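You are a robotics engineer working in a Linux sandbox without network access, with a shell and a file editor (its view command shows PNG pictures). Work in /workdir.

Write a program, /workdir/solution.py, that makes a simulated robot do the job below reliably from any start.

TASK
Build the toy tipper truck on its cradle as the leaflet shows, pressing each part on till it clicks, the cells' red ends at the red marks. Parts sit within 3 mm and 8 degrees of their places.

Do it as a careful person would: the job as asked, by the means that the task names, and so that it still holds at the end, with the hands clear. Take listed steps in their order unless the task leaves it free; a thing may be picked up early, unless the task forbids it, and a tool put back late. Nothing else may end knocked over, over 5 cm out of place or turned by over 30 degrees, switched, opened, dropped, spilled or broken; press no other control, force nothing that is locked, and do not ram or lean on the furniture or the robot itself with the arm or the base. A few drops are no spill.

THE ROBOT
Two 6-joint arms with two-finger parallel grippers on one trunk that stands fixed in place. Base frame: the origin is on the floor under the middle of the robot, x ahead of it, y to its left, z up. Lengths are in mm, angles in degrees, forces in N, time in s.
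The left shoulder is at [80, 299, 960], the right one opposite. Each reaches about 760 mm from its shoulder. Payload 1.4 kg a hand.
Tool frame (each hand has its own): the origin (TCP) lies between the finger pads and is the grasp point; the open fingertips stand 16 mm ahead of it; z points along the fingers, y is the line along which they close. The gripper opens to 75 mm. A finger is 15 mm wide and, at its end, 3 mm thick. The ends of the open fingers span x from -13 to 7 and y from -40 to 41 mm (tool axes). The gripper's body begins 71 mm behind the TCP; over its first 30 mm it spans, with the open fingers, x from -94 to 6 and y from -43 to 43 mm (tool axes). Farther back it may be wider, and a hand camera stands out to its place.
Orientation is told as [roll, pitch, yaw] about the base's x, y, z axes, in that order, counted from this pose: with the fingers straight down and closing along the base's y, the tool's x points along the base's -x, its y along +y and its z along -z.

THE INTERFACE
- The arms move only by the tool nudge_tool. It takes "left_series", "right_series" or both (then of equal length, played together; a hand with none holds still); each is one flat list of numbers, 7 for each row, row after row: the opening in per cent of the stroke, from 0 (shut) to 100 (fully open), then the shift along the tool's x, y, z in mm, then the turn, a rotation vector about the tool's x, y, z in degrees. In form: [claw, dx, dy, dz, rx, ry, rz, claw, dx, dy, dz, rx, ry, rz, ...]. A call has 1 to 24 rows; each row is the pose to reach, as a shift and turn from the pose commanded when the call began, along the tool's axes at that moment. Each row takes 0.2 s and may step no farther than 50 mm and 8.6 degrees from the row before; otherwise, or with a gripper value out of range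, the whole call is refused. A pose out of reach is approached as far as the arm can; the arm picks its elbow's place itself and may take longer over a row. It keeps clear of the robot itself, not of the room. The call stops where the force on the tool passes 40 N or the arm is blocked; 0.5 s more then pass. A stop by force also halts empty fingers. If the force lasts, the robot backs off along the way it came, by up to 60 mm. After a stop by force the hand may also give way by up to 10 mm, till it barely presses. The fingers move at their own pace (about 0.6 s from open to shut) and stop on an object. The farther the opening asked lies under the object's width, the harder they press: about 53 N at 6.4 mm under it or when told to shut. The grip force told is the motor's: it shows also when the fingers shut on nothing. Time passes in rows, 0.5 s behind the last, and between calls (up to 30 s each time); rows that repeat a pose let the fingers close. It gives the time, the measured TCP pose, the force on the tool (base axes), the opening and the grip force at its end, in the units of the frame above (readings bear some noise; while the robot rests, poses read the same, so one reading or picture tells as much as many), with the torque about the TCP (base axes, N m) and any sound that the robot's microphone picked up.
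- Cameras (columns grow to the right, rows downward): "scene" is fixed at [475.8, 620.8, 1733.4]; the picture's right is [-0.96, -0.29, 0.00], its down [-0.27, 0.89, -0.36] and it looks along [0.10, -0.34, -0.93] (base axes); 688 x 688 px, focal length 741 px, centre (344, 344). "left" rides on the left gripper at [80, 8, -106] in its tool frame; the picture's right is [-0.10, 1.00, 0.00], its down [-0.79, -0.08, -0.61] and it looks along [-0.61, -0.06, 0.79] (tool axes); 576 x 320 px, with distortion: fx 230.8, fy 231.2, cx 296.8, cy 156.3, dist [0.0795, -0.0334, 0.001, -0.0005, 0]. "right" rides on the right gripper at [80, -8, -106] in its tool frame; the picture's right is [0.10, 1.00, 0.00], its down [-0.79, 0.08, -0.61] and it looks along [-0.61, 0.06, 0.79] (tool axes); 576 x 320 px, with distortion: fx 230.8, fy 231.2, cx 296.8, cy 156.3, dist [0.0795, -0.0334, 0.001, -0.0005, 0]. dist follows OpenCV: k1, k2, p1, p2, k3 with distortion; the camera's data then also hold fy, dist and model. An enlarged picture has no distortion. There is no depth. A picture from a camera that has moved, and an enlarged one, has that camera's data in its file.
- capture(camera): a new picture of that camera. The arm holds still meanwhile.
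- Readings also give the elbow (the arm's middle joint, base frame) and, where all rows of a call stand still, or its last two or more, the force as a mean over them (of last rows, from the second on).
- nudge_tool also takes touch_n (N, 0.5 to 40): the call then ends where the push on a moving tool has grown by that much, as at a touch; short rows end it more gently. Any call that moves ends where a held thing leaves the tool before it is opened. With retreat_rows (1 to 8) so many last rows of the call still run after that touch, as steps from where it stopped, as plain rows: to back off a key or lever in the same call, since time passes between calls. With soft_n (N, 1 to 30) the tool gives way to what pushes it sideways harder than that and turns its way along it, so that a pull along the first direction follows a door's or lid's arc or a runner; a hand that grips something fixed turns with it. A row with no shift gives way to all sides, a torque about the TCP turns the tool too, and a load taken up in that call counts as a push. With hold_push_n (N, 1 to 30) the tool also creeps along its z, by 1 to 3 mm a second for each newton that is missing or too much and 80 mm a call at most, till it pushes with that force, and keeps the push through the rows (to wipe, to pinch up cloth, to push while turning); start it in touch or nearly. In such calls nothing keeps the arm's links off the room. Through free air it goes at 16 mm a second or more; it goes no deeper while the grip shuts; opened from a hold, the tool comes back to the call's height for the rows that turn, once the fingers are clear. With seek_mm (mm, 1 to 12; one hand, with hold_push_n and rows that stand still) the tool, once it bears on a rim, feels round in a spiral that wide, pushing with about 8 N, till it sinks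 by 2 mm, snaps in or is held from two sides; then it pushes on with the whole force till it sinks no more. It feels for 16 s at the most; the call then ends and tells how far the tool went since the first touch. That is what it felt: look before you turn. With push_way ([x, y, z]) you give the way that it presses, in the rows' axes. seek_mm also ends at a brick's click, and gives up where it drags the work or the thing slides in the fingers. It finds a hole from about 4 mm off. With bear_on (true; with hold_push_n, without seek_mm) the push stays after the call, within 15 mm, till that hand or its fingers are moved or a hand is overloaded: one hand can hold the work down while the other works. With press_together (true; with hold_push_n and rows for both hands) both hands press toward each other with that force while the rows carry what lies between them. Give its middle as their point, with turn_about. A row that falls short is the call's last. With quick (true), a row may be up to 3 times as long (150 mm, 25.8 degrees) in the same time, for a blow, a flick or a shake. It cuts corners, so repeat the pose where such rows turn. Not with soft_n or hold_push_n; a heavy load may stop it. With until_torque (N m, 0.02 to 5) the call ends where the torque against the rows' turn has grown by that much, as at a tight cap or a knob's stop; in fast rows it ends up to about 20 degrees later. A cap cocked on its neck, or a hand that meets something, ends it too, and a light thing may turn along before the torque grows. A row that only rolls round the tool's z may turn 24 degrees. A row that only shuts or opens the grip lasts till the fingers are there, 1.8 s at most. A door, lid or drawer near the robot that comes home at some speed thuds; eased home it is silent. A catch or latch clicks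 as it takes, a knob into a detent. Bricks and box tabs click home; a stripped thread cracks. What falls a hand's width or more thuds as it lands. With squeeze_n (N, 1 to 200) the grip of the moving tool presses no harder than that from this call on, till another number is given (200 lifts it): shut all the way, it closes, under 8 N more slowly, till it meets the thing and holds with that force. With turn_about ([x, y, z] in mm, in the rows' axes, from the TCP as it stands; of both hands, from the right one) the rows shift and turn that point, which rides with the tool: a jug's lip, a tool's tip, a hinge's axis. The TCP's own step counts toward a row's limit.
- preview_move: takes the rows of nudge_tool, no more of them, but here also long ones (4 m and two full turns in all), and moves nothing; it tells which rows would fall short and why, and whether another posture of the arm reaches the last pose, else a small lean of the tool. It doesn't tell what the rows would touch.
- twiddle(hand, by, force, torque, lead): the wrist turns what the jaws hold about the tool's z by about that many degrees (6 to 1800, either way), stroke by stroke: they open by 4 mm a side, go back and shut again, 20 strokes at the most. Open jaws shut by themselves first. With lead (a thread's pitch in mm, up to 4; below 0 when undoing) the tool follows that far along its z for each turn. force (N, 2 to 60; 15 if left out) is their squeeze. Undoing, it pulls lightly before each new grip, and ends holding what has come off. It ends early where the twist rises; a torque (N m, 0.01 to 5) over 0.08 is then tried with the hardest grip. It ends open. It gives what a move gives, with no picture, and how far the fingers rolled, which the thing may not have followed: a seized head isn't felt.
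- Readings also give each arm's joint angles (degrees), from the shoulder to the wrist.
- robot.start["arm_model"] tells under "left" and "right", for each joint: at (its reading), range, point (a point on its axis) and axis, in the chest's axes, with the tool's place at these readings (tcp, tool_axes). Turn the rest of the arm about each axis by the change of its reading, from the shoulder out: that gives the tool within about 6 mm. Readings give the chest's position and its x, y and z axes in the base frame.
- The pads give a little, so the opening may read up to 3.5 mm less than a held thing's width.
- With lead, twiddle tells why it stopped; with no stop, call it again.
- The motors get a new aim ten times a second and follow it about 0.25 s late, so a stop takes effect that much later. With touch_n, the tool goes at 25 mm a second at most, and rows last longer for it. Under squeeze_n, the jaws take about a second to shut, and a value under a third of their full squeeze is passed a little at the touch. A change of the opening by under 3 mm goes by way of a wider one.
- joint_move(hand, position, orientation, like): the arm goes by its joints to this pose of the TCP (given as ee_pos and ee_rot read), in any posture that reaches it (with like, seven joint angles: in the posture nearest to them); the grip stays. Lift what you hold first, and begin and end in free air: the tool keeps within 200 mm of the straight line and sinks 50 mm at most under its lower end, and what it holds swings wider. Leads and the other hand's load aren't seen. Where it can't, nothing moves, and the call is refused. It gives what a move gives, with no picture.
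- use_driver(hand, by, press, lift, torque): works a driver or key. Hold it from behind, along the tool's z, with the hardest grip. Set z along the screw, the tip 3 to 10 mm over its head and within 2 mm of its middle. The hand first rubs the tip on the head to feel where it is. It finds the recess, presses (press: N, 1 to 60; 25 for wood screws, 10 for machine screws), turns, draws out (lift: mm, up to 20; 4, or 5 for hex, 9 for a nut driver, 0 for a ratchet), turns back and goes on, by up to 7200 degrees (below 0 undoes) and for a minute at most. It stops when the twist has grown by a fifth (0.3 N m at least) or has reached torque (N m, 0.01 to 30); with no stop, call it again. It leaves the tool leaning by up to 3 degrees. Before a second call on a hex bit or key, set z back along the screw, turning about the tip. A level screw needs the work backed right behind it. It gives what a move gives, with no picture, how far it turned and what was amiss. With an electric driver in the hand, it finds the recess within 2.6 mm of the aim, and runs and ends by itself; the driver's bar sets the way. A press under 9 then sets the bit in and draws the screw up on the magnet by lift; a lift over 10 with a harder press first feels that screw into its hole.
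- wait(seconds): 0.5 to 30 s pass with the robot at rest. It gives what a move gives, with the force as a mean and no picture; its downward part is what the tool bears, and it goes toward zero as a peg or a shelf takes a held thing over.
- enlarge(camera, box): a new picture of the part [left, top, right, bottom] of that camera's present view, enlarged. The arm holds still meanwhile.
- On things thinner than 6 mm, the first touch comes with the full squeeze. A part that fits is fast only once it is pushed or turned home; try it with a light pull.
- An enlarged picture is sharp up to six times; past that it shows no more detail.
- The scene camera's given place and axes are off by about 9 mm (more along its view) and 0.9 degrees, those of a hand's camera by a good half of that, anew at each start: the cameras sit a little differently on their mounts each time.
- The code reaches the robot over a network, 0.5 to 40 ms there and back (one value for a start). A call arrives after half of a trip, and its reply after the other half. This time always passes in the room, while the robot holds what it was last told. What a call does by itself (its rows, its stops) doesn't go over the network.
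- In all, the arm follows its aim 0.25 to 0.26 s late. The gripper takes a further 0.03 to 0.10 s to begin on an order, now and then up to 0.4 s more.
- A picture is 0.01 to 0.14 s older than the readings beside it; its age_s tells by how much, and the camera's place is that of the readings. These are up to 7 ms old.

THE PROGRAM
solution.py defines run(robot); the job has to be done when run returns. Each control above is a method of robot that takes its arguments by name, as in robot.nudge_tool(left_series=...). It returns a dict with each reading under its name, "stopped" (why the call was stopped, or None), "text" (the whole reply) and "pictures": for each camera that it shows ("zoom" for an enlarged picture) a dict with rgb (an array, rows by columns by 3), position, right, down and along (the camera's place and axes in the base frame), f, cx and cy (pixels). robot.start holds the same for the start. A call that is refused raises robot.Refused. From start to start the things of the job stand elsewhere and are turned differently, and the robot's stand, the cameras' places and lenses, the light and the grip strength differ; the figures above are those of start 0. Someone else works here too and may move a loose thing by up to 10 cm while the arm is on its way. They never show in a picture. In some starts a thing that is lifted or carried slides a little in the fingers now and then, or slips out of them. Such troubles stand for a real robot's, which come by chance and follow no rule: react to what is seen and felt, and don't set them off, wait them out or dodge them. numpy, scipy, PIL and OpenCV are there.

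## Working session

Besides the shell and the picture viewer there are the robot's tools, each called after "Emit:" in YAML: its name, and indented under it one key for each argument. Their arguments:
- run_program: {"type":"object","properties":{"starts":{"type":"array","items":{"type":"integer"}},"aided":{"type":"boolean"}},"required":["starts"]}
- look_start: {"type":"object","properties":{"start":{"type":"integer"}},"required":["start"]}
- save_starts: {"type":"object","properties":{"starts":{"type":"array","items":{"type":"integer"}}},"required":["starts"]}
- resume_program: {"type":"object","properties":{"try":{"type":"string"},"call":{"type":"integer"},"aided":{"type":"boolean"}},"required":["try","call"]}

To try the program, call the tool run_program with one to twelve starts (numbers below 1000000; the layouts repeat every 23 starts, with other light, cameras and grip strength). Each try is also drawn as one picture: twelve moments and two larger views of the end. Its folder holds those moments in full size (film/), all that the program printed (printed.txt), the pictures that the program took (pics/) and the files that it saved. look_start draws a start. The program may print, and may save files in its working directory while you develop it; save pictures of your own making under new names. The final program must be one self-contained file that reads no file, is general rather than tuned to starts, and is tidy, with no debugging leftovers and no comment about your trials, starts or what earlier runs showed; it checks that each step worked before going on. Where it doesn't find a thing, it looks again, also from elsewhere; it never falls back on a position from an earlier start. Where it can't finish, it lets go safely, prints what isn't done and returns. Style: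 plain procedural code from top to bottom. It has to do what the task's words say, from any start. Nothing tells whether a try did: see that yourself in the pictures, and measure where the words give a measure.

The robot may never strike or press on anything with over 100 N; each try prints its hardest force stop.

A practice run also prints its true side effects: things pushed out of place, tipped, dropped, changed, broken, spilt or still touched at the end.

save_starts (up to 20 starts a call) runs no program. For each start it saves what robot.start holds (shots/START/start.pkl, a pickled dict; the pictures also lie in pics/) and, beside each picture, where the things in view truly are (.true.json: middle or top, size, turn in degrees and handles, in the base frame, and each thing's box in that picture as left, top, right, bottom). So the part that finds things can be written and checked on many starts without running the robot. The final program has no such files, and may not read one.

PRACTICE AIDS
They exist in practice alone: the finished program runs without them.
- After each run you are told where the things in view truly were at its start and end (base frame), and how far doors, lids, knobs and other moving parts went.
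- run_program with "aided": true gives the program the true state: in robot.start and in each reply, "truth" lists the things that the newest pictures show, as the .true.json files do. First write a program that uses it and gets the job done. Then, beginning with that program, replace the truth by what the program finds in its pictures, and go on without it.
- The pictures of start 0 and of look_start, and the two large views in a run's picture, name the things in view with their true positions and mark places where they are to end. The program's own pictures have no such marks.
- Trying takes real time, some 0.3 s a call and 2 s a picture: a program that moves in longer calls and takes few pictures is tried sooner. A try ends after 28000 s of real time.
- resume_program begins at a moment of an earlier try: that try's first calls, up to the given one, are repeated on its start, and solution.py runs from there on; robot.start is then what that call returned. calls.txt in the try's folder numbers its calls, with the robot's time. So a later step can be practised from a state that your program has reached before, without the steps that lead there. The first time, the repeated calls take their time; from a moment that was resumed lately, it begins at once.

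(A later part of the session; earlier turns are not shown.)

```bash
cd /workdir; cat src/8_job.py
```

```text
# ---------------------------------------------------------------- handling the parts

TRIES = 48
FORCES = (3, 6, 10, 14, 19)
ASIDE = np.array([(0, 0), (1.2, 0), (-1.2, 0), (0, 1.2), (0, -1.2), (2.5, 0), (-2.5, 0)])


def seat(on, place, depth, angle=0, spin=0, way=DOWN, tight=0, most=19, entry=((np.eye(4), (0, 0, 0)),)):
    """depth: how far the part goes in along its way; tight: how much of that it goes only when pressed;
    most: the greatest force; entry: the offsets from the seat that the part passes, and the forces there."""
    return SimpleNamespace(on=on, place=place, depth=depth, turned=turn(y=spin, z=angle), way=np.array(way, float),
                           tight=tight, most=most, entry=entry)


def seats_for(job, thing):
    """The free seats for a part, as the leaflet shows them. A wheel keeps to the side that it stood ready for,
    and the seats of a side are filled in such an order that no wheel hides the hardest one."""
    name, on = thing.name, {part.name: part for part in truck(job)}
    chassis = on.get("chassis")
    low_end_first = [(shift(-3, 0, 4) @ turn(y=8), (0, 0, -1)), (shift(1, 0, 3) @ turn(y=8), (2, 0, -2)),
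                     (shift(1, 0, 3) @ turn(y=8), (5, 0, -2)), (np.eye(4), (4, 0, -3))]
    a_little_low = [(shift(z=-1.5), (0, 0, 0))]  # the hand rises as it sets off toward the shoulder
    seats = dict(
        chassis=[seat(on["cradle"], (0, 0, 40), 7, most=6)],
        axle=[seat(chassis, (60, 0, 3), 10, angle, entry=[(shift(0.7), (0, 0, 0))]) for angle in (0, 180)],
        gearbox=[seat(chassis, (-62, 0, 3), 10)],
        cell=[seat(chassis, (10.5, y, 16), 7, angle, entry=low_end_first) for y, angle in ((-10.6, 0), (10.6, 180))],
        cover=[seat(chassis, (10.5, 0, 7), 10, angle, entry=[(shift(0.7), (0, 0, 0))]) for angle in (0, 180)],
        wheel=[seat(chassis, (x, -37, 10), 10, way=(0, 1, 0), tight=8, most=14) for x in (60, -62)]
        + [seat(chassis, (x, 37, 10), 10, 180, spin, (0, -1, 0), tight=8, most=10, entry=a_little_low)
           for x in (-62, 60) for spin in (0, -2, -4, -10)],
        cab=[seat(chassis, (66, 0, 18), 7)],
        bed=[seat(chassis, (-30, 0, 28), 7)],
        beacon=[seat(on.get("cab"), (-5, 0, 50), 6, 125)])[name]
    seats = [s for s in seats if all(length((seat_pose(s) - t.pose)[:3, 3]) > 5 for t in truck(job) if t.name == name)]
    if name != "wheel":
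        return seats
    seats = [s for s in seats if s.place == next(other.place for other in seats if other.way @ s.way > 0)]
    ready = thing.home if thing.taken else thing.pose
    return [s for s in seats if ready is not None and s.way @ ready[:3, 1] > 0] or seats


def seat_under(thing, seats):
    """The seat that a part lies in, but for the last push."""
    for seat in seats:
        off = gap(seat_pose(seat), thing.pose)
        if thing.name in AXES:
            axis = AXES[thing.name]
            off[3:] = np.degrees(seat_pose(seat)[:3, axis] - thing.pose[:3, axis])
        along, angle = (2, 2.5) if thing.name == "chassis" else (max(seat.tight, 4.5), 9)
        if length(np.cross(off[:3], seat.way)) < 2.5 and abs(off[:3] @ seat.way) < along and length(off[3:]) < angle:
            return seat
    return None


def find(job, thing):
    """The pose at which the hand's camera sees a loose thing. In the robot's plans the thing keeps its height,
    which is known better than the hand's. For what the truck hides, the scene camera's word is taken."""
    view = look(job, corners([thing], 14))
    lean = min(0.8 + 0.5 * np.degrees(length(turn(*lie_of(thing))[2, :3] - thing.pose[2, :3])), 4)
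    yaw = 4 * (not on_end(thing.name, thing.pose))
    result = locate(job, view, thing, (6, 6, 2.5, lean, lean, yaw), shift(*middle_of(thing)))
    if result.share * min(result.count / 50, 1) < (0.25 if thing.name in ("chassis", "gearbox") else 0.33):
        if thing.sought and locate_hand(job, look(job, corners(truck(job)))):
            return thing.pose
        thing.lost = True
        raise Trouble(f"the {thing.name} isn't where it was")
    seen = right_way_round(view, result.pose) if thing.name == "wheel" else result.pose
    thing.pose = shift(z=middle_of(thing)[2] - apply(seen, KINDS[thing.name].middle)[2]) @ seen
    return seen


def opening_for(job, thing, tool, width, spare):
    """An opening that is wider than a thing by so much, or by less where the fingers have no room."""
    while spare > 6 and clearance(tool[None], hand_skin(job, width + spare), others(job, thing))[0] < 1.5:
        spare -= 2
    return min(width + spare, STROKE)


def grasp(job, thing, grip, width, squeeze):
    """Close the fingers on a thing. Gives False where it lies so far off that the grip has to be chosen anew."""
    planned = thing.pose @ grip
    height = corners([thing])[:, 2].max() - apply(planned, [6.5, 0, 16])[2]
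    jaws(job, opening_for(job, thing, planned, width, 16))
    travel(job, raised(job, joints_for(job, planned), height + 22))
    goal = find(job, thing) @ grip
    if abs(gap(goal, planned)).max() > 12:
        return False
    follow(job, line(job, shift(z=height + 14) @ goal, goal, job.joints, 6)[:1])
    allowed = 1.6 if thing.name == "beacon" else 2.6
    for _ in range(4):
        settle(job, goal, DOWN, 0.6 * allowed, 0.6 * allowed)
        planned, goal = goal, find(job, thing) @ grip
        if abs(gap(goal, planned)).max() > 12:
            raise Trouble(f"the {thing.name} was moved")
        if length(gap(goal, tool_pose(job))[:3]) < allowed:
            break
    jaws(job, 0, squeeze_n=squeeze)
    thing.sought = False
    if not width - 4 < job.width < width + 3 or job.width < 0.6:
        raise Trouble(f"the fingers didn't close on the {thing.name}")
    if not thing.taken and length((thing.pose - thing.home)[:3, 3]) < 12:
        thing.home = thing.pose.copy()
    off = from_six(to_six(inv(tool_pose(job)) @ goal) * [1, 0, 1, 0, 1, 0])
    job.in_hand = off @ inv(grip if thing.name in AXES else squared(grip))
    job.held, job.held_width, thing.taken = thing, job.width, True
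    return True


def look_at_held(job):
    job.held.pose = tool_pose(job) @ job.in_hand
    locate_held(job, look(job, corners([job.held], 8)))


def rise(job):
    follow(job, [raised(job, job.joints, height) for height in (10, 20, 30, 40)])


def let_go(job, spare):
    """Ease off, open the fingers by up to so much, and lift the hand away."""
    opening = opening_for(job, job.held, tool_pose(job), job.width, spare)
    send(job, [job.joints])
    job.held = None
    jaws(job, opening)
    rise(job)


def press(job, goal, lead, force):
    joints = joints_for(job, goal, job.joints)
    send(job, [joints + lead + push_lead(job, joints, np.array(force, float))], touching=True)


def go_in(job, start, goal, lead):
    send(job, line(job, start, goal, job.joints, 4) + lead, touching=True)


def set_down(job, seats, lie):
    """Put the held thing down in a lie, at a free place from which it can be taken on."""
    thing = job.held
    place = staging(job, thing, seats, lie, *present_grip(job))[1][0]
    approach(job, place @ inv(job.in_hand), -27 * DOWN)
    with suppress(Trouble):
        look_at_held(job)
    goal = place @ inv(job.in_hand)
    lead = settle(job, shift(z=9) @ goal, DOWN, 1.2, 3.5)
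    go_in(job, shift(z=9) @ goal, goal, lead)
    press(job, goal, lead, 2 * DOWN)
    thing.pose = place.copy()
    let_go(job, 14)


def draw_near(job):
    """Slide the held thing over the table toward the arm."""
    toward = (apply(job.base, job.arm.points[0]) - job.held.pose[:3, 3]) * [1, 1, 0]
    step = shift(*50 * toward / length(toward))
    job.held.pose = step @ job.held.pose
    glide(job, shift(z=1.5) @ step @ tool_pose(job))
    let_go(job, 14)


def lift(job):
    """Lift the held thing. One that lies on the table is first drawn out from under what overhangs it."""
    points = np.vstack([hand_skin(job, job.width), apply(job.in_hand, KINDS[job.held.name].skin)])
    way = np.array([shift(z=height) for height in range(1, 48, 3)]) @ tool_pose(job)

    def room(step):
        return clearance(step @ way, points, others(job, job.held), 3, [LEAFLET]).min() - 0.03 * length(step[:3, 3])

    if corners([job.held])[:, 2].min() < 3 and room(shift()) < 2:
        steps = [shift(*far * turn(z=angle)[:3, 0]) for far in (5, 10, 16, 24) for angle in range(0, 360, 45)]
        glide(job, max([shift()] + steps, key=room) @ way[1])
    follow(job, [raised(job, job.joints, 25)])


def take(job, thing, seats):
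    """Pick a loose thing up. Gives the lie to set it down in, where it can't go to a seat in this grip."""
    grip, width, lie = choose_grip(job, thing, seats)
    by_the_tips = lie and out_of_reach(job, thing)
    rod = thing.name == "wheel" and seat_under(thing, seats)
    if grasp(job, thing, grip, width, 6 if by_the_tips else 15 if lie and thing.name == "beacon" else 50):
        if by_the_tips:
            return draw_near(job)
        if rod:
            withdraw(job, rod)
        lift(job)
        with suppress(Trouble):
            look_at_held(job)
    return lie


def present_grip(job):
    return inv(job.in_hand)[None], np.array([job.held_width])


def offer(job, seat, aside):
    """Bring the held part to just before its seat, by eye. Gives that tool pose and the lead that met it."""
    def before(distance):
        return shift(*aside - seat.way * (seat.depth + distance)) @ seat_pose(seat, seat.entry[0][0]) @ inv(job.in_hand)

    if length(gap(before(5), tool_pose(job))[:3]) > 16:
        approach(job, before(5), -7 * seat.way - 9 * DOWN)
        locate_truck(job, look(job, corners(truck(job))))
    lead = None
    for allowed in (0, 1.1, 1.4, 1.8, 99):
        near = corners([job.held], 8)
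        view = look(job, np.vstack([near, apply(seat_pose(seat) @ inv(job.held.pose), near)]))
        locate_held(job, view)
        locate_truck(job, view)
        if rate_seats(job, job.held, [seat], *present_grip(job))[0, 0] < -1.5:
            raise Trouble(f"the {job.held.name} lies badly in the fingers")
        miss = gap(before(5), tool_pose(job))
        if length(np.cross(miss[:3], seat.way)) < allowed and length(miss[3:]) < 2 * allowed:
            break
        lead = settle(job, before(5), seat.way, 0.8, 3.5)
    return before(5), lead


def insert(job, seat, misses):
    """Put the held part in its seat. After misses it aims a little aside, mostly along the line of sight,
    where the eye judges worst. Gives the tool pose at which the part is home, and the lead of the commands."""
    sight = (seat_pose(seat) @ inv(job.in_hand) @ job.eye - seat_pose(seat))[:3, 3]
    across = np.cross(sight, seat.way) / length(np.cross(sight, seat.way))
    aside = ASIDE[misses] @ np.array([np.cross(seat.way, across), across])
    start, lead = offer(job, seat, aside)
    goals = [shift(*aside) @ seat_pose(seat, offset) @ inv(job.in_hand) for offset, _ in seat.entry]
    go_in(job, start, shift(*-seat.tight * seat.way) @ goals[0], lead)
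    for goal, (_, force) in zip(goals, seat.entry):
        if any(force):
            press(job, goal, lead, force)
    return goals[-1], lead


def press_home(job, seat, goal, lead):
    """Press the held part on, harder and harder, till it clicks or proves to bear on something else.
    A wheel is pressed only as long as the hand keeps in line with the rod, lest it lift or drag the truck."""
    lower = 0
    for force in FORCES:
        miss = gap(goal, tool_pose(job))[:3]
        left, astray = miss @ seat.way, length(np.cross(miss, seat.way))
        amiss = left > 2.5 or astray > 3.5 if seat.tight else left > seat.depth + 1
        if job.clicked or force > seat.most or (force > 6 and amiss):
            break
        lower += 0.7 * min(miss[2], 0) * bool(seat.tight)
        press(job, shift(*[0, 0, lower] - seat.way * max(left - 1.5, 0)) @ goal, lead, force * (seat.way + 0.1 * DOWN))


def how_far_out(job, seat):
    """How far the held part, as the picture shows it, stands off its seat."""
    view, hand = look(job, corners([job.held], 25)), shift(*tool_pose(job)[:3, 3])
    locate_held(job, view)
    seen = fit([(joined(truck(job)), block(job, view, truck(job)))], np.eye(4), (4, 4, 4, 1.2, 1.2, 1.2), hand)
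    return length((job.held.pose - seen.pose @ seat_pose(seat))[:3, 3])


def withdraw(job, seat):
    """Draw the held part straight back till it is clear of a seat."""
    out = (seat_pose(seat) - tool_pose(job) @ job.in_hand)[:3, 3] @ seat.way
    glide(job, shift(*-seat.way * (seat.depth + 8 - out)) @ tool_pose(job))


def put_in(job, seat, misses):
    """Try once to seat the held part. It stays in the hand if it has missed."""
    thing = job.held
    press_home(job, seat, *insert(job, seat, misses))
    if not job.clicked and how_far_out(job, seat) > (6 if seat.tight else 3):
        return withdraw(job, seat)
    thing.pose = seat_pose(seat)
    let_go(job, 10)
    if not job.clicked:
        review(job, thing)


def poke(job, thing, seat):
    """Press on the top of a part that lies in its seat, with the shut fingertips."""
    place = apply(thing.pose, dict(cab=(-15, 0, 50), bed=(0, 0, 9.4)).get(thing.name, (0, 0, KINDS[thing.name].high[2])))
    tools = np.array([hand_pose(place, azimuth, tilt) for azimuth in range(90, 181, 30) for tilt in range(20, 60, 10)])
    marks = rate(job, None, shift(z=4) @ tools, np.zeros(len(tools)), 0, DOWN, seat.most)
    goal = tools[(marks - 3 * length(tools[:, :2, 2])).argmax()]
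    jaws(job, 0)
    approach(job, goal, -24 * DOWN)
    lead = settle(job, shift(z=7) @ goal, DOWN, 1.5, 3.5)
    go_in(job, shift(z=7) @ goal, goal, lead)
    for force in FORCES:
        if not job.clicked:
            press(job, goal, lead, force * DOWN)
    let_go(job, 0)


def squeeze_on(job, wheel, seat):
    """Press a wheel that sits on its rod home between the fingers, against the block that carries the rod.
    One finger goes down outside the wheel, the other between that block and the wall on the other side."""
    carrier = min((part for part in truck(job) if part.name in ("axle", "gearbox")),
                  key=lambda part: length((part.pose - wheel.pose)[:3, 3]))
    inner, outer = 17.3, (carrier.pose - wheel.pose)[:3, 3] @ seat.way + 13
    opening = min(inner + outer, STROKE)
    poses, _, demerits = grips(carrier.name)
    tools = shift(*seat.way * (inner - opening / 2)) @ carrier.pose @ poses
    goal = tools[(merit(rate(job, None, tools, np.full(len(tools), opening), 0)) - demerits).argmax()]
    jaws(job, opening)
    approach(job, goal, -40 * DOWN)
    for height in (22, 0):
        locate_truck(job, look(job, corners(truck(job))))
        settle(job, shift(z=height) @ goal, DOWN, 1.2, 2)
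    jaws(job, 0, squeeze_n=25)
    jaws(job, opening)
    rise(job)


def review(job, thing):
    """See how a part lies that was let go on the truck."""
    jaws(job, STROKE)
    locate_truck(job, look(job, corners(truck(job) + [thing])))
    result = locate(job, look(job, corners([thing], 15)), thing, freedom(thing.name, 3, 3))
    thing.pose, thing.lost = result.pose, result.share < 0.25


def recover(job, seats):
    """After trouble: free the hand and lift it, and trust less in what is known of it."""
    job.doubt[:6, :6] += 0.2 ** 2 * np.eye(6)
    if job.clicked or not job.held:
        job.held, job.opening = None, min(job.width + 10, STROKE)
        send(job, [job.joints])
    for seat in seats:
        if job.held and length((seat_pose(seat) - tool_pose(job) @ job.in_hand)[:3, 3]) < seat.depth + 2:
            with suppress(Trouble):
                withdraw(job, seat)
    rise(job)
    jump(job, job.joints)


def persist(job, step, *arguments):
    """Do a step that needs only a free hand, anew after trouble."""
    for _ in range(3):
        try:
            return step(job, *arguments)
        except (Trouble, job.robot.Refused) as trouble:
            print(trouble)
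            with suppress(Trouble):
                recover(job, [])
    return step(job, *arguments)


def mount(job, thing):
    """Fit one part to the truck: step by step as it lies, with as many tries as it takes, within reason."""
    job.clicked, lie, misses, troubles, troubled, pokes = False, None, 0, 0, False, 0
    persist(job, note_table, thing)
    for _ in range(TRIES):
        seats = seats_for(job, thing)
        try:
            if troubled or (job.clicked and job.held):
                troubled = False
                recover(job, seats)
            elif job.clicked:
                seat = min(seats, key=lambda seat: length((seat_pose(seat) - thing.pose)[:3, 3]))
                thing.pose, thing.lost, thing.fitted = seat_pose(seat), False, True
            elif thing.lost:
                seek(job, thing, seats)
                if thing.lost:
                    break
            elif job.held:
                marks = rate_seats(job, thing, seats, *present_grip(job))[:, 0]
                if lie or marks.max() < -1.5 or misses >= len(ASIDE) or troubles > 2:
                    set_down(job, seats, lie or UPRIGHT)
                else:
                    put_in(job, seats[marks.argmax()], misses)
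                    misses += 1
            elif seat_under(thing, seats) and thing.name == "chassis":
                thing.fitted = True
            elif seat_under(thing, seats) and pokes < 2:
                pokes += 1
                (squeeze_on if thing.name == "wheel" else poke)(job, thing, seat_under(thing, seats))
                if not job.clicked:
                    review(job, thing)
            else:
                misses, troubles, pokes = 0, 0, 0
                lie = take(job, thing, seats)
        except (Trouble, job.robot.Refused) as trouble:
            print(f"{thing.name}: {trouble}")
            troubles, troubled = troubles + 1, True
        if thing.fitted:
            return
    raise Trouble(f"the {thing.name} can't be {'found' if thing.lost else 'fitted'}")
```

```bash
cd /workdir; cat src/6_plan.py src/9_run.py
```

```text
# ---------------------------------------------------------------- keeping clear

TIP, ROOT = finger_solids(0)[:2]
FINGER_SKIN = np.vstack([skin([TIP, np.maximum(ROOT, [6, -99, -99])], 3), skin([ROOT], 7),
                         skin(carriage_solids(0)[:1], 14)])
BODY_SKIN = skin([BODY, box(-80, -10, -35, 35, -200, -120)], 16)
CAMERA_SKIN = skin([box(-13, 13, -13, 13, -27, 0)], 7)
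TABLE = np.array([0, 0, 1, 0])
LEAFLET = np.array([0, -0.866, 0.5, 54])  # the plane that the leaflet leans behind


def hand_skin(job, width):
    finger = FINGER_SKIN + [0, width / 2, 0]
    return np.vstack([finger, finger * [1, -1, 1], BODY_SKIN, apply(job.eye, CAMERA_SKIN)])


def clearance(tools, points, things, most=20, planes=(TABLE, LEAFLET)):
    """For each tool pose, how far points that ride on the tool keep from table, leaflet and things."""
    least = np.full(len(tools), float(most))
    for plane in planes:
        local = plane @ tools
        least = np.minimum(least, (local[:, :3] @ points.T).min(1) + local[:, 3])
    for thing in things:
        form = KINDS[thing.name].form
        middle = (form.corners.min(0) + form.corners.max(0)) / 2
        radius = length(form.corners - middle).max() + most
        poses = inv(thing.pose) @ tools
        centres = apply(inv(poses), [middle])[:, 0]
        pose, point = np.nonzero((centres ** 2).sum(1)[:, None] - 2 * centres @ points.T + (points ** 2).sum(1) < radius ** 2)
        local = np.einsum("nij,nj->ni", poses[pose, :3, :3], points[point]) + poses[pose, :3, 3]
        np.minimum.at(least, pose, distance(local, form, most))
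    return least


def raised(job, joints, height):
    """Joint angles that have the tool higher, and leaning more if they must."""
    for lean in (0, 6, 12, 20, 30):
        tool = tool_pose(job, joints)
        axis = np.cross(tool[:3, 3] - apply(job.base, job.arm.points[0]), [0, 0, 1])
        goal = shift(*tool[:3, 3] + [0, 0, height]) @ from_six(np.r_[0, 0, 0, lean * axis / length(axis)]) @ shift(*-tool[:3, 3]) @ tool
        higher, room = reach(job, goal, joints)
        if room > 1 and higher[2] > min(joints[2] - 2, BENT + 6):
            return higher
    return joints - [0, height / 9, 0, 0, 0, 0]


def travel(job, goal):
    """Go to joint angles, by as low a way as keeps the hand and what it holds clear of everything."""
    points = hand_skin(job, job.width)
    if job.held:
        points = np.vstack([points, apply(job.in_hand, KINDS[job.held.name].skin)])
    heights = (0, 30, 60, 100, 150)
    ups, downs = ([raised(job, joints, h) if h else joints for h in heights] for joints in (job.joints, goal))
    ways = []
    for up, down in sorted(np.ndindex(5, 5), key=sum):
        corners = [job.joints, ups[up], downs[down], goal]
        legs = [np.linspace(a, b, int(length((b - a) * [10, 9, 7, 4, 4, 2]) / 18) + 2)[1:]
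                for a, b in zip(corners, corners[1:]) if abs(a - b).max() > 0.01]
        tools = tool_pose(job, np.vstack([job.joints] + legs))
        clear = clearance(tools, points, others(job, job.held))
        wanted = np.minimum(16, np.minimum(*(clear[k] - 3 + 0.2 * length((tools - tools[k])[:, :3, 3]) for k in (0, -1))))
        ways.append(((clear - wanted).min(), legs))
        if ways[-1][0] >= 0:
            break
    for leg in max(ways, key=lambda way: way[0])[1]:
        follow(job, np.vstack([leg[1:-1:2], leg[-1]]))
    jump(job, job.joints)


def approach(job, goal, offset):
    """Travel to a tool pose shifted by an offset, or by as much of it as the arm reaches."""
    travel(job, line(job, shift(*offset) @ goal, goal, None, 2)[0])


def hover(job, goal):
    """Travel to a tool pose, or to one as much nearer to the shoulder as the elbow needs to stay well bent."""
    toward = apply(job.base, job.arm.points[0]) - goal[:3, 3]
    goals = np.array([shift(*share * toward) @ goal for share in np.arange(0, 0.2, 0.01)])
    travel(job, joints_for(job, goals[reach(job, goals)[1].clip(max=20).argmax()]))


def hand_pose(anchor, azimuth, tilt, roll=0):
    """The tool pose that has the fingertips' lower corner at the anchor. The fingers lean from straight down
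    by tilt toward the azimuth, and that plane is rolled about the azimuth's line."""
    return shift(*anchor) @ turn(z=azimuth) @ turn(x=roll) @ turn(y=180 - tilt) @ shift(-6.5, 0, -16)


def grips(name, far=False):
    """Ways to hold a kind of thing: the tool's poses in its frame, the widths between the pads and demerits.
    With far, also those that reach farthest and serve only to fetch it nearer."""
    def ways(width, anchors, azimuths, tilts, best, twist=0, roll=0, demerit=0.0):
        return [(turn(z=azimuth) @ hand_pose((-back, side, height), twist, tilt, roll), width,
                 demerit + abs(tilt - best) / 25 + (twist + roll) / 20 + k / 5)
                for k, (back, side, height) in enumerate(anchors) for azimuth in azimuths for tilt in tilts]

    if name == "chassis":
        found = (ways(54, [(50, 0, 8)], [180], range(10, 55, 4), 24)
                 + ways(54, [(10, 0, 6)], [0], range(0, 49, 4), 20, demerit=1))
    elif name == "axle":
        found = ways(30, [(6, 0, 8.5)], [0, 180], range(20, 53, 4), 28)
    elif name == "gearbox":
        found = (ways(26, [(-1, 0, 12.5), (3, 0, 12.5)], [180], range(0, 57, 4), 36)
                 + ways(26, [(6, 0, 12.5)], [0], range(0, 49, 4), 20))
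    elif name == "cell":
        found = ways(14, [(5, 0, -3.5)], [0, 180], range(-12, 49, 4), 24)
    elif name == "cover":
        found = ways(54, [(6, 0, 9)], [0, 180], range(10, 59, 4), 30)
    elif name == "wheel":
        found = (ways(44, [(4, 0, -5), (0, 0, -5), (-3, 0, -5)], [90, -90], range(16, 53, 4), 30)
                 + ways(44, [(-5.5, 0, -5), (-7.5, 0, -5)], [-90], range(40, 55, 2), 40, demerit=0.6))
    elif name == "cab":
        found = (ways(52, [(4, 0, 30)], [180, 0], range(10, 67, 4), 34)
                 + ways(52, [(16, 0, 30)], [180], range(50, 67, 2), 34))
    elif name == "bed":
        found = ways(58, [(0, 0, 14), (20, 0, 16), (40, 0, 22)], [180], range(10, 63, 4), 34)
        found += far * ways(3, [(39, 27.5, 33)], [180], range(40, 69, 2), 40, demerit=1)
        for twist in far * (0, 12, 24):
            found += ways(3, [(6, -59.5, 33)], [90], range(40, 69, 2), 40, twist=twist, demerit=1)
    else:
        found = ways(16, [(3, 0, 4)], range(-45, 46, 15), range(12, 53, 4), 28)
        for roll, back, height in far * ((0, 3, 6), (0, 0, 7.5), (12, 0, 7.5), (18, 0, 7.5), (24, 0, 7.5), (29, 0, 8)):
            found += ways(16, [(back, 0, height)], [-0.8 * roll], np.arange(50, 59, 0.5), 28, roll=roll, demerit=1 - back / 5)
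    return [np.array(column) for column in zip(*found)]


def grips_all_round(name, pose):
    """Ways to hold a thing that lies anyhow, told as by grips: from all sides that have the fingers point down."""
    spins = range(-60, 91, 30) if on_end(name, pose) else [0]
    found = []
    for axis, width, place in HANDLES[name]:
        for spin, sense, depth in product(spins, (0, 180), (5, 1) if name in AXES else (5, 1, -3.5)):
            handle = spun(name, spin) @ shift(*place) @ turn(z=sense + 90 * (axis == 0))
            ways = (handle @ turn(y=angle) @ shift(z=depth - 16) for angle in range(0, 360, 3))
            found += [(way, width, (5 - depth) / 6 + abs(spin) / 200) for way in ways
                      if -0.68 < -(pose @ way)[2, 0] < 0.82 and (pose @ way)[2, 2] < -0.56]
    return [np.array(column) for column in zip(*found)]


def squared(grip):
    """A grip as it is once the pads have turned flat faces square to themselves."""
    pad, across = apply(grip, [3, 0, 10]), grip[:3, 1]
    return shift(*pad) @ from_six(np.r_[0, 0, 0, np.degrees(np.cross(across, across.round()))]) @ shift(*-pad) @ grip


def rate(job, thing, tools, widths, spare, way=DOWN, force=0):
    """A mark in mm for how well the hand can hold a thing at these tool poses, having come along a way."""
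    joints, room = reach(job, tools)
    for k in np.flatnonzero(room > 0) if force else ():
        pushing = joints[k] + push_lead(job, joints[k], force * way)
        room[k] = min(room[k], (pushing - job.arm.limits[0]).min(), (job.arm.limits[1] - pushing).min())
    before, room_before = reach(job, shift(*-18 * way) @ tools, joints)
    elbow = np.minimum(joints, before)[:, 2] + min(job.errors[2], 0)
    marks = np.min([room, room_before + 3, 0.5 + (elbow - BENT) / 10], 0).clip(max=8)
    for width in set(widths):
        points = hand_skin(job, min(width + spare, STROKE))
        for back in (0, 14):
            some = np.flatnonzero((widths == width) & (marks > -4))
            clear = clearance(shift(*-back * way) @ tools[some], points, others(job, thing), 8)
            marks[some] = np.minimum(marks[some], clear)
    return marks


def merit(*marks):
    """One figure for several marks: the least counts most, and little is gained past 3 mm."""
    return np.minimum(np.min(np.broadcast_arrays(*marks), 0), 3) + 0.05 * sum(marks)


def seat_pose(seat, offset=np.eye(4)):
    """Where a part is to be; an offset is taken about its origin, along the axes of what it sits on."""
    return seat.on.pose @ shift(*seat.place) @ offset @ seat.turned


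def rate_seats(job, thing, seats, poses, widths):
    """A mark for each seat and each grip."""
    return np.array([rate(job, thing, seat_pose(seat) @ poses, widths, 3, seat.way, seat.most) for seat in seats])


def table_room(job, tools, widths):
    """How far the hand keeps from the table at tool poses."""
    return clearance(tools, hand_skin(job, min(widths.max() + 12, STROKE)), [], 8, [TABLE])


def resting_places(job, thing, lie):
    """Free places to set a thing down in a lie, and their demerits: spots on the table where parts lay,
    and the holders of its kind."""
    known = [other for other in job.things if other.name in PARTS and other.home is not None]
    spots = [middle_of(new_thing(other.name, other.home))[:2] for other in known if not KINDS[other.name].rest]
    spots.sort(key=lambda spot: length(spot - apply(job.base, job.arm.points[0])[:2]))
    places = [shift(*spot) @ turn(z=angle) @ lying(thing.name, lie) for spot in spots[:4] for angle in range(0, 360, 12)]
    held = KINDS[thing.name].rest and lie == UPRIGHT
    holders = [other.home @ turn(z=angle) for other in known if held and other.name == thing.name for angle in (0, 180)]
    demerits = np.r_[np.full(len(places), 2.0 * bool(held)), np.zeros(len(holders))]
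    places = np.array(places + holders)
    obstacles = [other for other in others(job, thing) if other.name != "holder"]
    free = clearance(places, KINDS[thing.name].skin, obstacles, 12, [LEAFLET])
    return places[free >= free.max() - 3], demerits[free >= free.max() - 3]


def onward(job, thing, seats, lie):
    """The grips that take a thing on from a lie, as grips tells them, and marks for them where they lead:
    at a seat, or on the table in a better lie."""
    if lie == UPRIGHT:
        poses, widths, demerits = grips(thing.name)
        return poses, widths, demerits, rate_seats(job, thing, seats, poses, widths).max(0)
    poses, widths, demerits = grips_all_round(thing.name, lying(thing.name, lie))
    marks = np.max([table_room(job, lying(thing.name, better) @ poses, widths)
                    for better in better_lies(thing.name, lie)], 0)
    return poses, widths, demerits, np.minimum(marks, table_room(job, lying(thing.name, lie) @ poses, widths))


def staging(job, thing, seats, lie, poses, widths):
    """For each of these grips, the merit and the pose of the best place to set the thing down in a lie,
    from where it can be taken on."""
    next_poses, next_widths, demerits, marks = onward(job, thing, seats, lie)
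    places, drawbacks = resting_places(job, thing, lie)
    again = np.max([merit(rate(job, thing, places @ next_poses[k], next_widths[[k] * len(places)], 12), marks[k])
                    - demerits[k] for k in np.argsort(demerits - merit(marks))[:4]], 0) - drawbacks
    places, again = (values[np.argsort(-again)[:480 // len(poses)]] for values in (places, again))
    merits = np.array([again + merit(rate(job, thing, places @ pose, np.full(len(places), width), 12))
                       for pose, width in zip(poses, widths)])
    return merits.max(1), places[merits.argmax(1)]


def out_of_reach(job, thing):
    """Whether it is the beacon, standing so far off that only the fingertips get to it."""
    far = length((thing.pose[:3, 3] - apply(job.base, job.arm.points[0]))[:2]) > 640
    return far and thing.name == "beacon" and lie_of(thing) == UPRIGHT


def choose_grip(job, thing, seats):
    """The best grip for a thing where it lies, and its width. Unless it serves at a seat, also the lie
    in which it is to set the thing down first."""
    lie = lie_of(thing)
    if lie == UPRIGHT:
        poses, widths, demerits, seated = onward(job, thing, seats, lie)
        here = rate(job, thing, thing.pose @ poses, widths, 8)
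        direct = merit(here, seated) - demerits
        best = direct.argmax()
        good = thing.taken or direct[best] > (merit(8, seated) - demerits).max() - 2
        if good and here[best] > 0.5 and seated[best] > min(0.5, seated.max() - 1):
            return poses[best], widths[best], None
        poses, widths, demerits = grips(thing.name, far=True)
        here = rate(job, thing, thing.pose @ poses, widths, 8)
        if out_of_reach(job, thing) and here.max() > -2:
            return poses[(merit(here) - demerits).argmax()], widths[0], lie
    if lie != UPRIGHT or (here.max() < 0.5 and thing.taken):
        poses, widths, demerits = grips_all_round(thing.name, thing.pose)
        here = rate(job, None, thing.pose @ poses, widths, 8)
    for aim in better_lies(thing.name, lie) + [lie]:
        marks = np.minimum(here, table_room(job, lying(thing.name, aim) @ poses, widths))
        if marks.max() > (-2 if aim == lie else 1):
            some = np.flatnonzero(marks > min(marks.max() - 0.7, 3))
            some = some[np.argsort(demerits[some], kind="stable")][:48]
            some = some[::len(some) // 12 + 1]
            later = staging(job, thing, seats, aim, poses[some], widths[some])[0]
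            best = some[(merit(here[some]) - 0.5 * demerits[some] + later).argmax()]
            if aim == lie or later.max() > 1.5:
                return poses[best], widths[best], aim
    raise Trouble(f"the hand can't get at the {thing.name}")


# ---------------------------------------------------------------- the job


def make_job(robot):
    """All that is known of the arm, the cameras and the things, as it stands at the start."""
    job = SimpleNamespace(robot=robot, arm=make_arm(robot.start, "left"), base=np.eye(4), errors=np.zeros(18),
                          doubt=np.zeros((18, 18)), opening=STROKE, held=None, clicked=False,
                          balance=dict(scene=1, left=1), things=[new_thing(name) for name in ["cradle"] + PARTS])
    take_readings(job, robot.start)
    job.command = job.joints
    job.eye = inv(tool_pose(job)) @ make_view(robot.start["pictures"]["left"]).pose
    return job


def clear_the_view(job):
    job.robot.joint_move(hand="right", position=[260, -250, 1020], orientation=[0, 0, 0],
                         like=job.robot.start["right_joint angles"])
    jump(job, solve(job.arm, ASIDE_OF_TABLE, job.joints)[0])


def find_eye(job):
    for tilt in (40, 30, 50):
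        hover(job, hand_pose((20, -10, 150), 90, tilt))
        if calibrate_eye(job):
            return


def get_ready(job):
    """Take the hands out of the scene camera's way, find the things, and learn the hand's errors."""
    for step in (clear_the_view, find_cradle, spot_lost, find_eye, find_hand):
        persist(job, step)
    if any(thing.lost for thing in job.things):
        persist(job, survey)
    job.things += [new_thing("holder", shift(*thing.pose[:2, 3])) for thing in others(job) if KINDS[thing.name].rest]


def build_truck(job):
    for name in PARTS:
        loose = [thing for thing in job.things if thing.name == name and not thing.fitted]
        if loose:
            mount(job, min(loose, key=lambda thing: np.inf if thing.lost else thing.pose[:2, 3] @ [1, 0.7]))


def leave(job):
    """Put down what the hand still holds, and take the hand away."""
    if job.held:
        seats = seats_for(job, job.held)
        recover(job, seats)
        if job.held:
            set_down(job, seats, lie_of(job.held))
    if truck(job):
        persist(job, step_aside)


def run(robot):
    job = make_job(robot)
    for steps in ((get_ready, build_truck), (leave,)):
        try:
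            for step in steps:
                step(job)
        except (Trouble, robot.Refused) as trouble:
            print(trouble)
    left = [thing.name for thing in job.things if thing.name in PARTS and not thing.fitted]
    print("Not fitted: " + ", ".join(left) if left else "The truck is built.")
```

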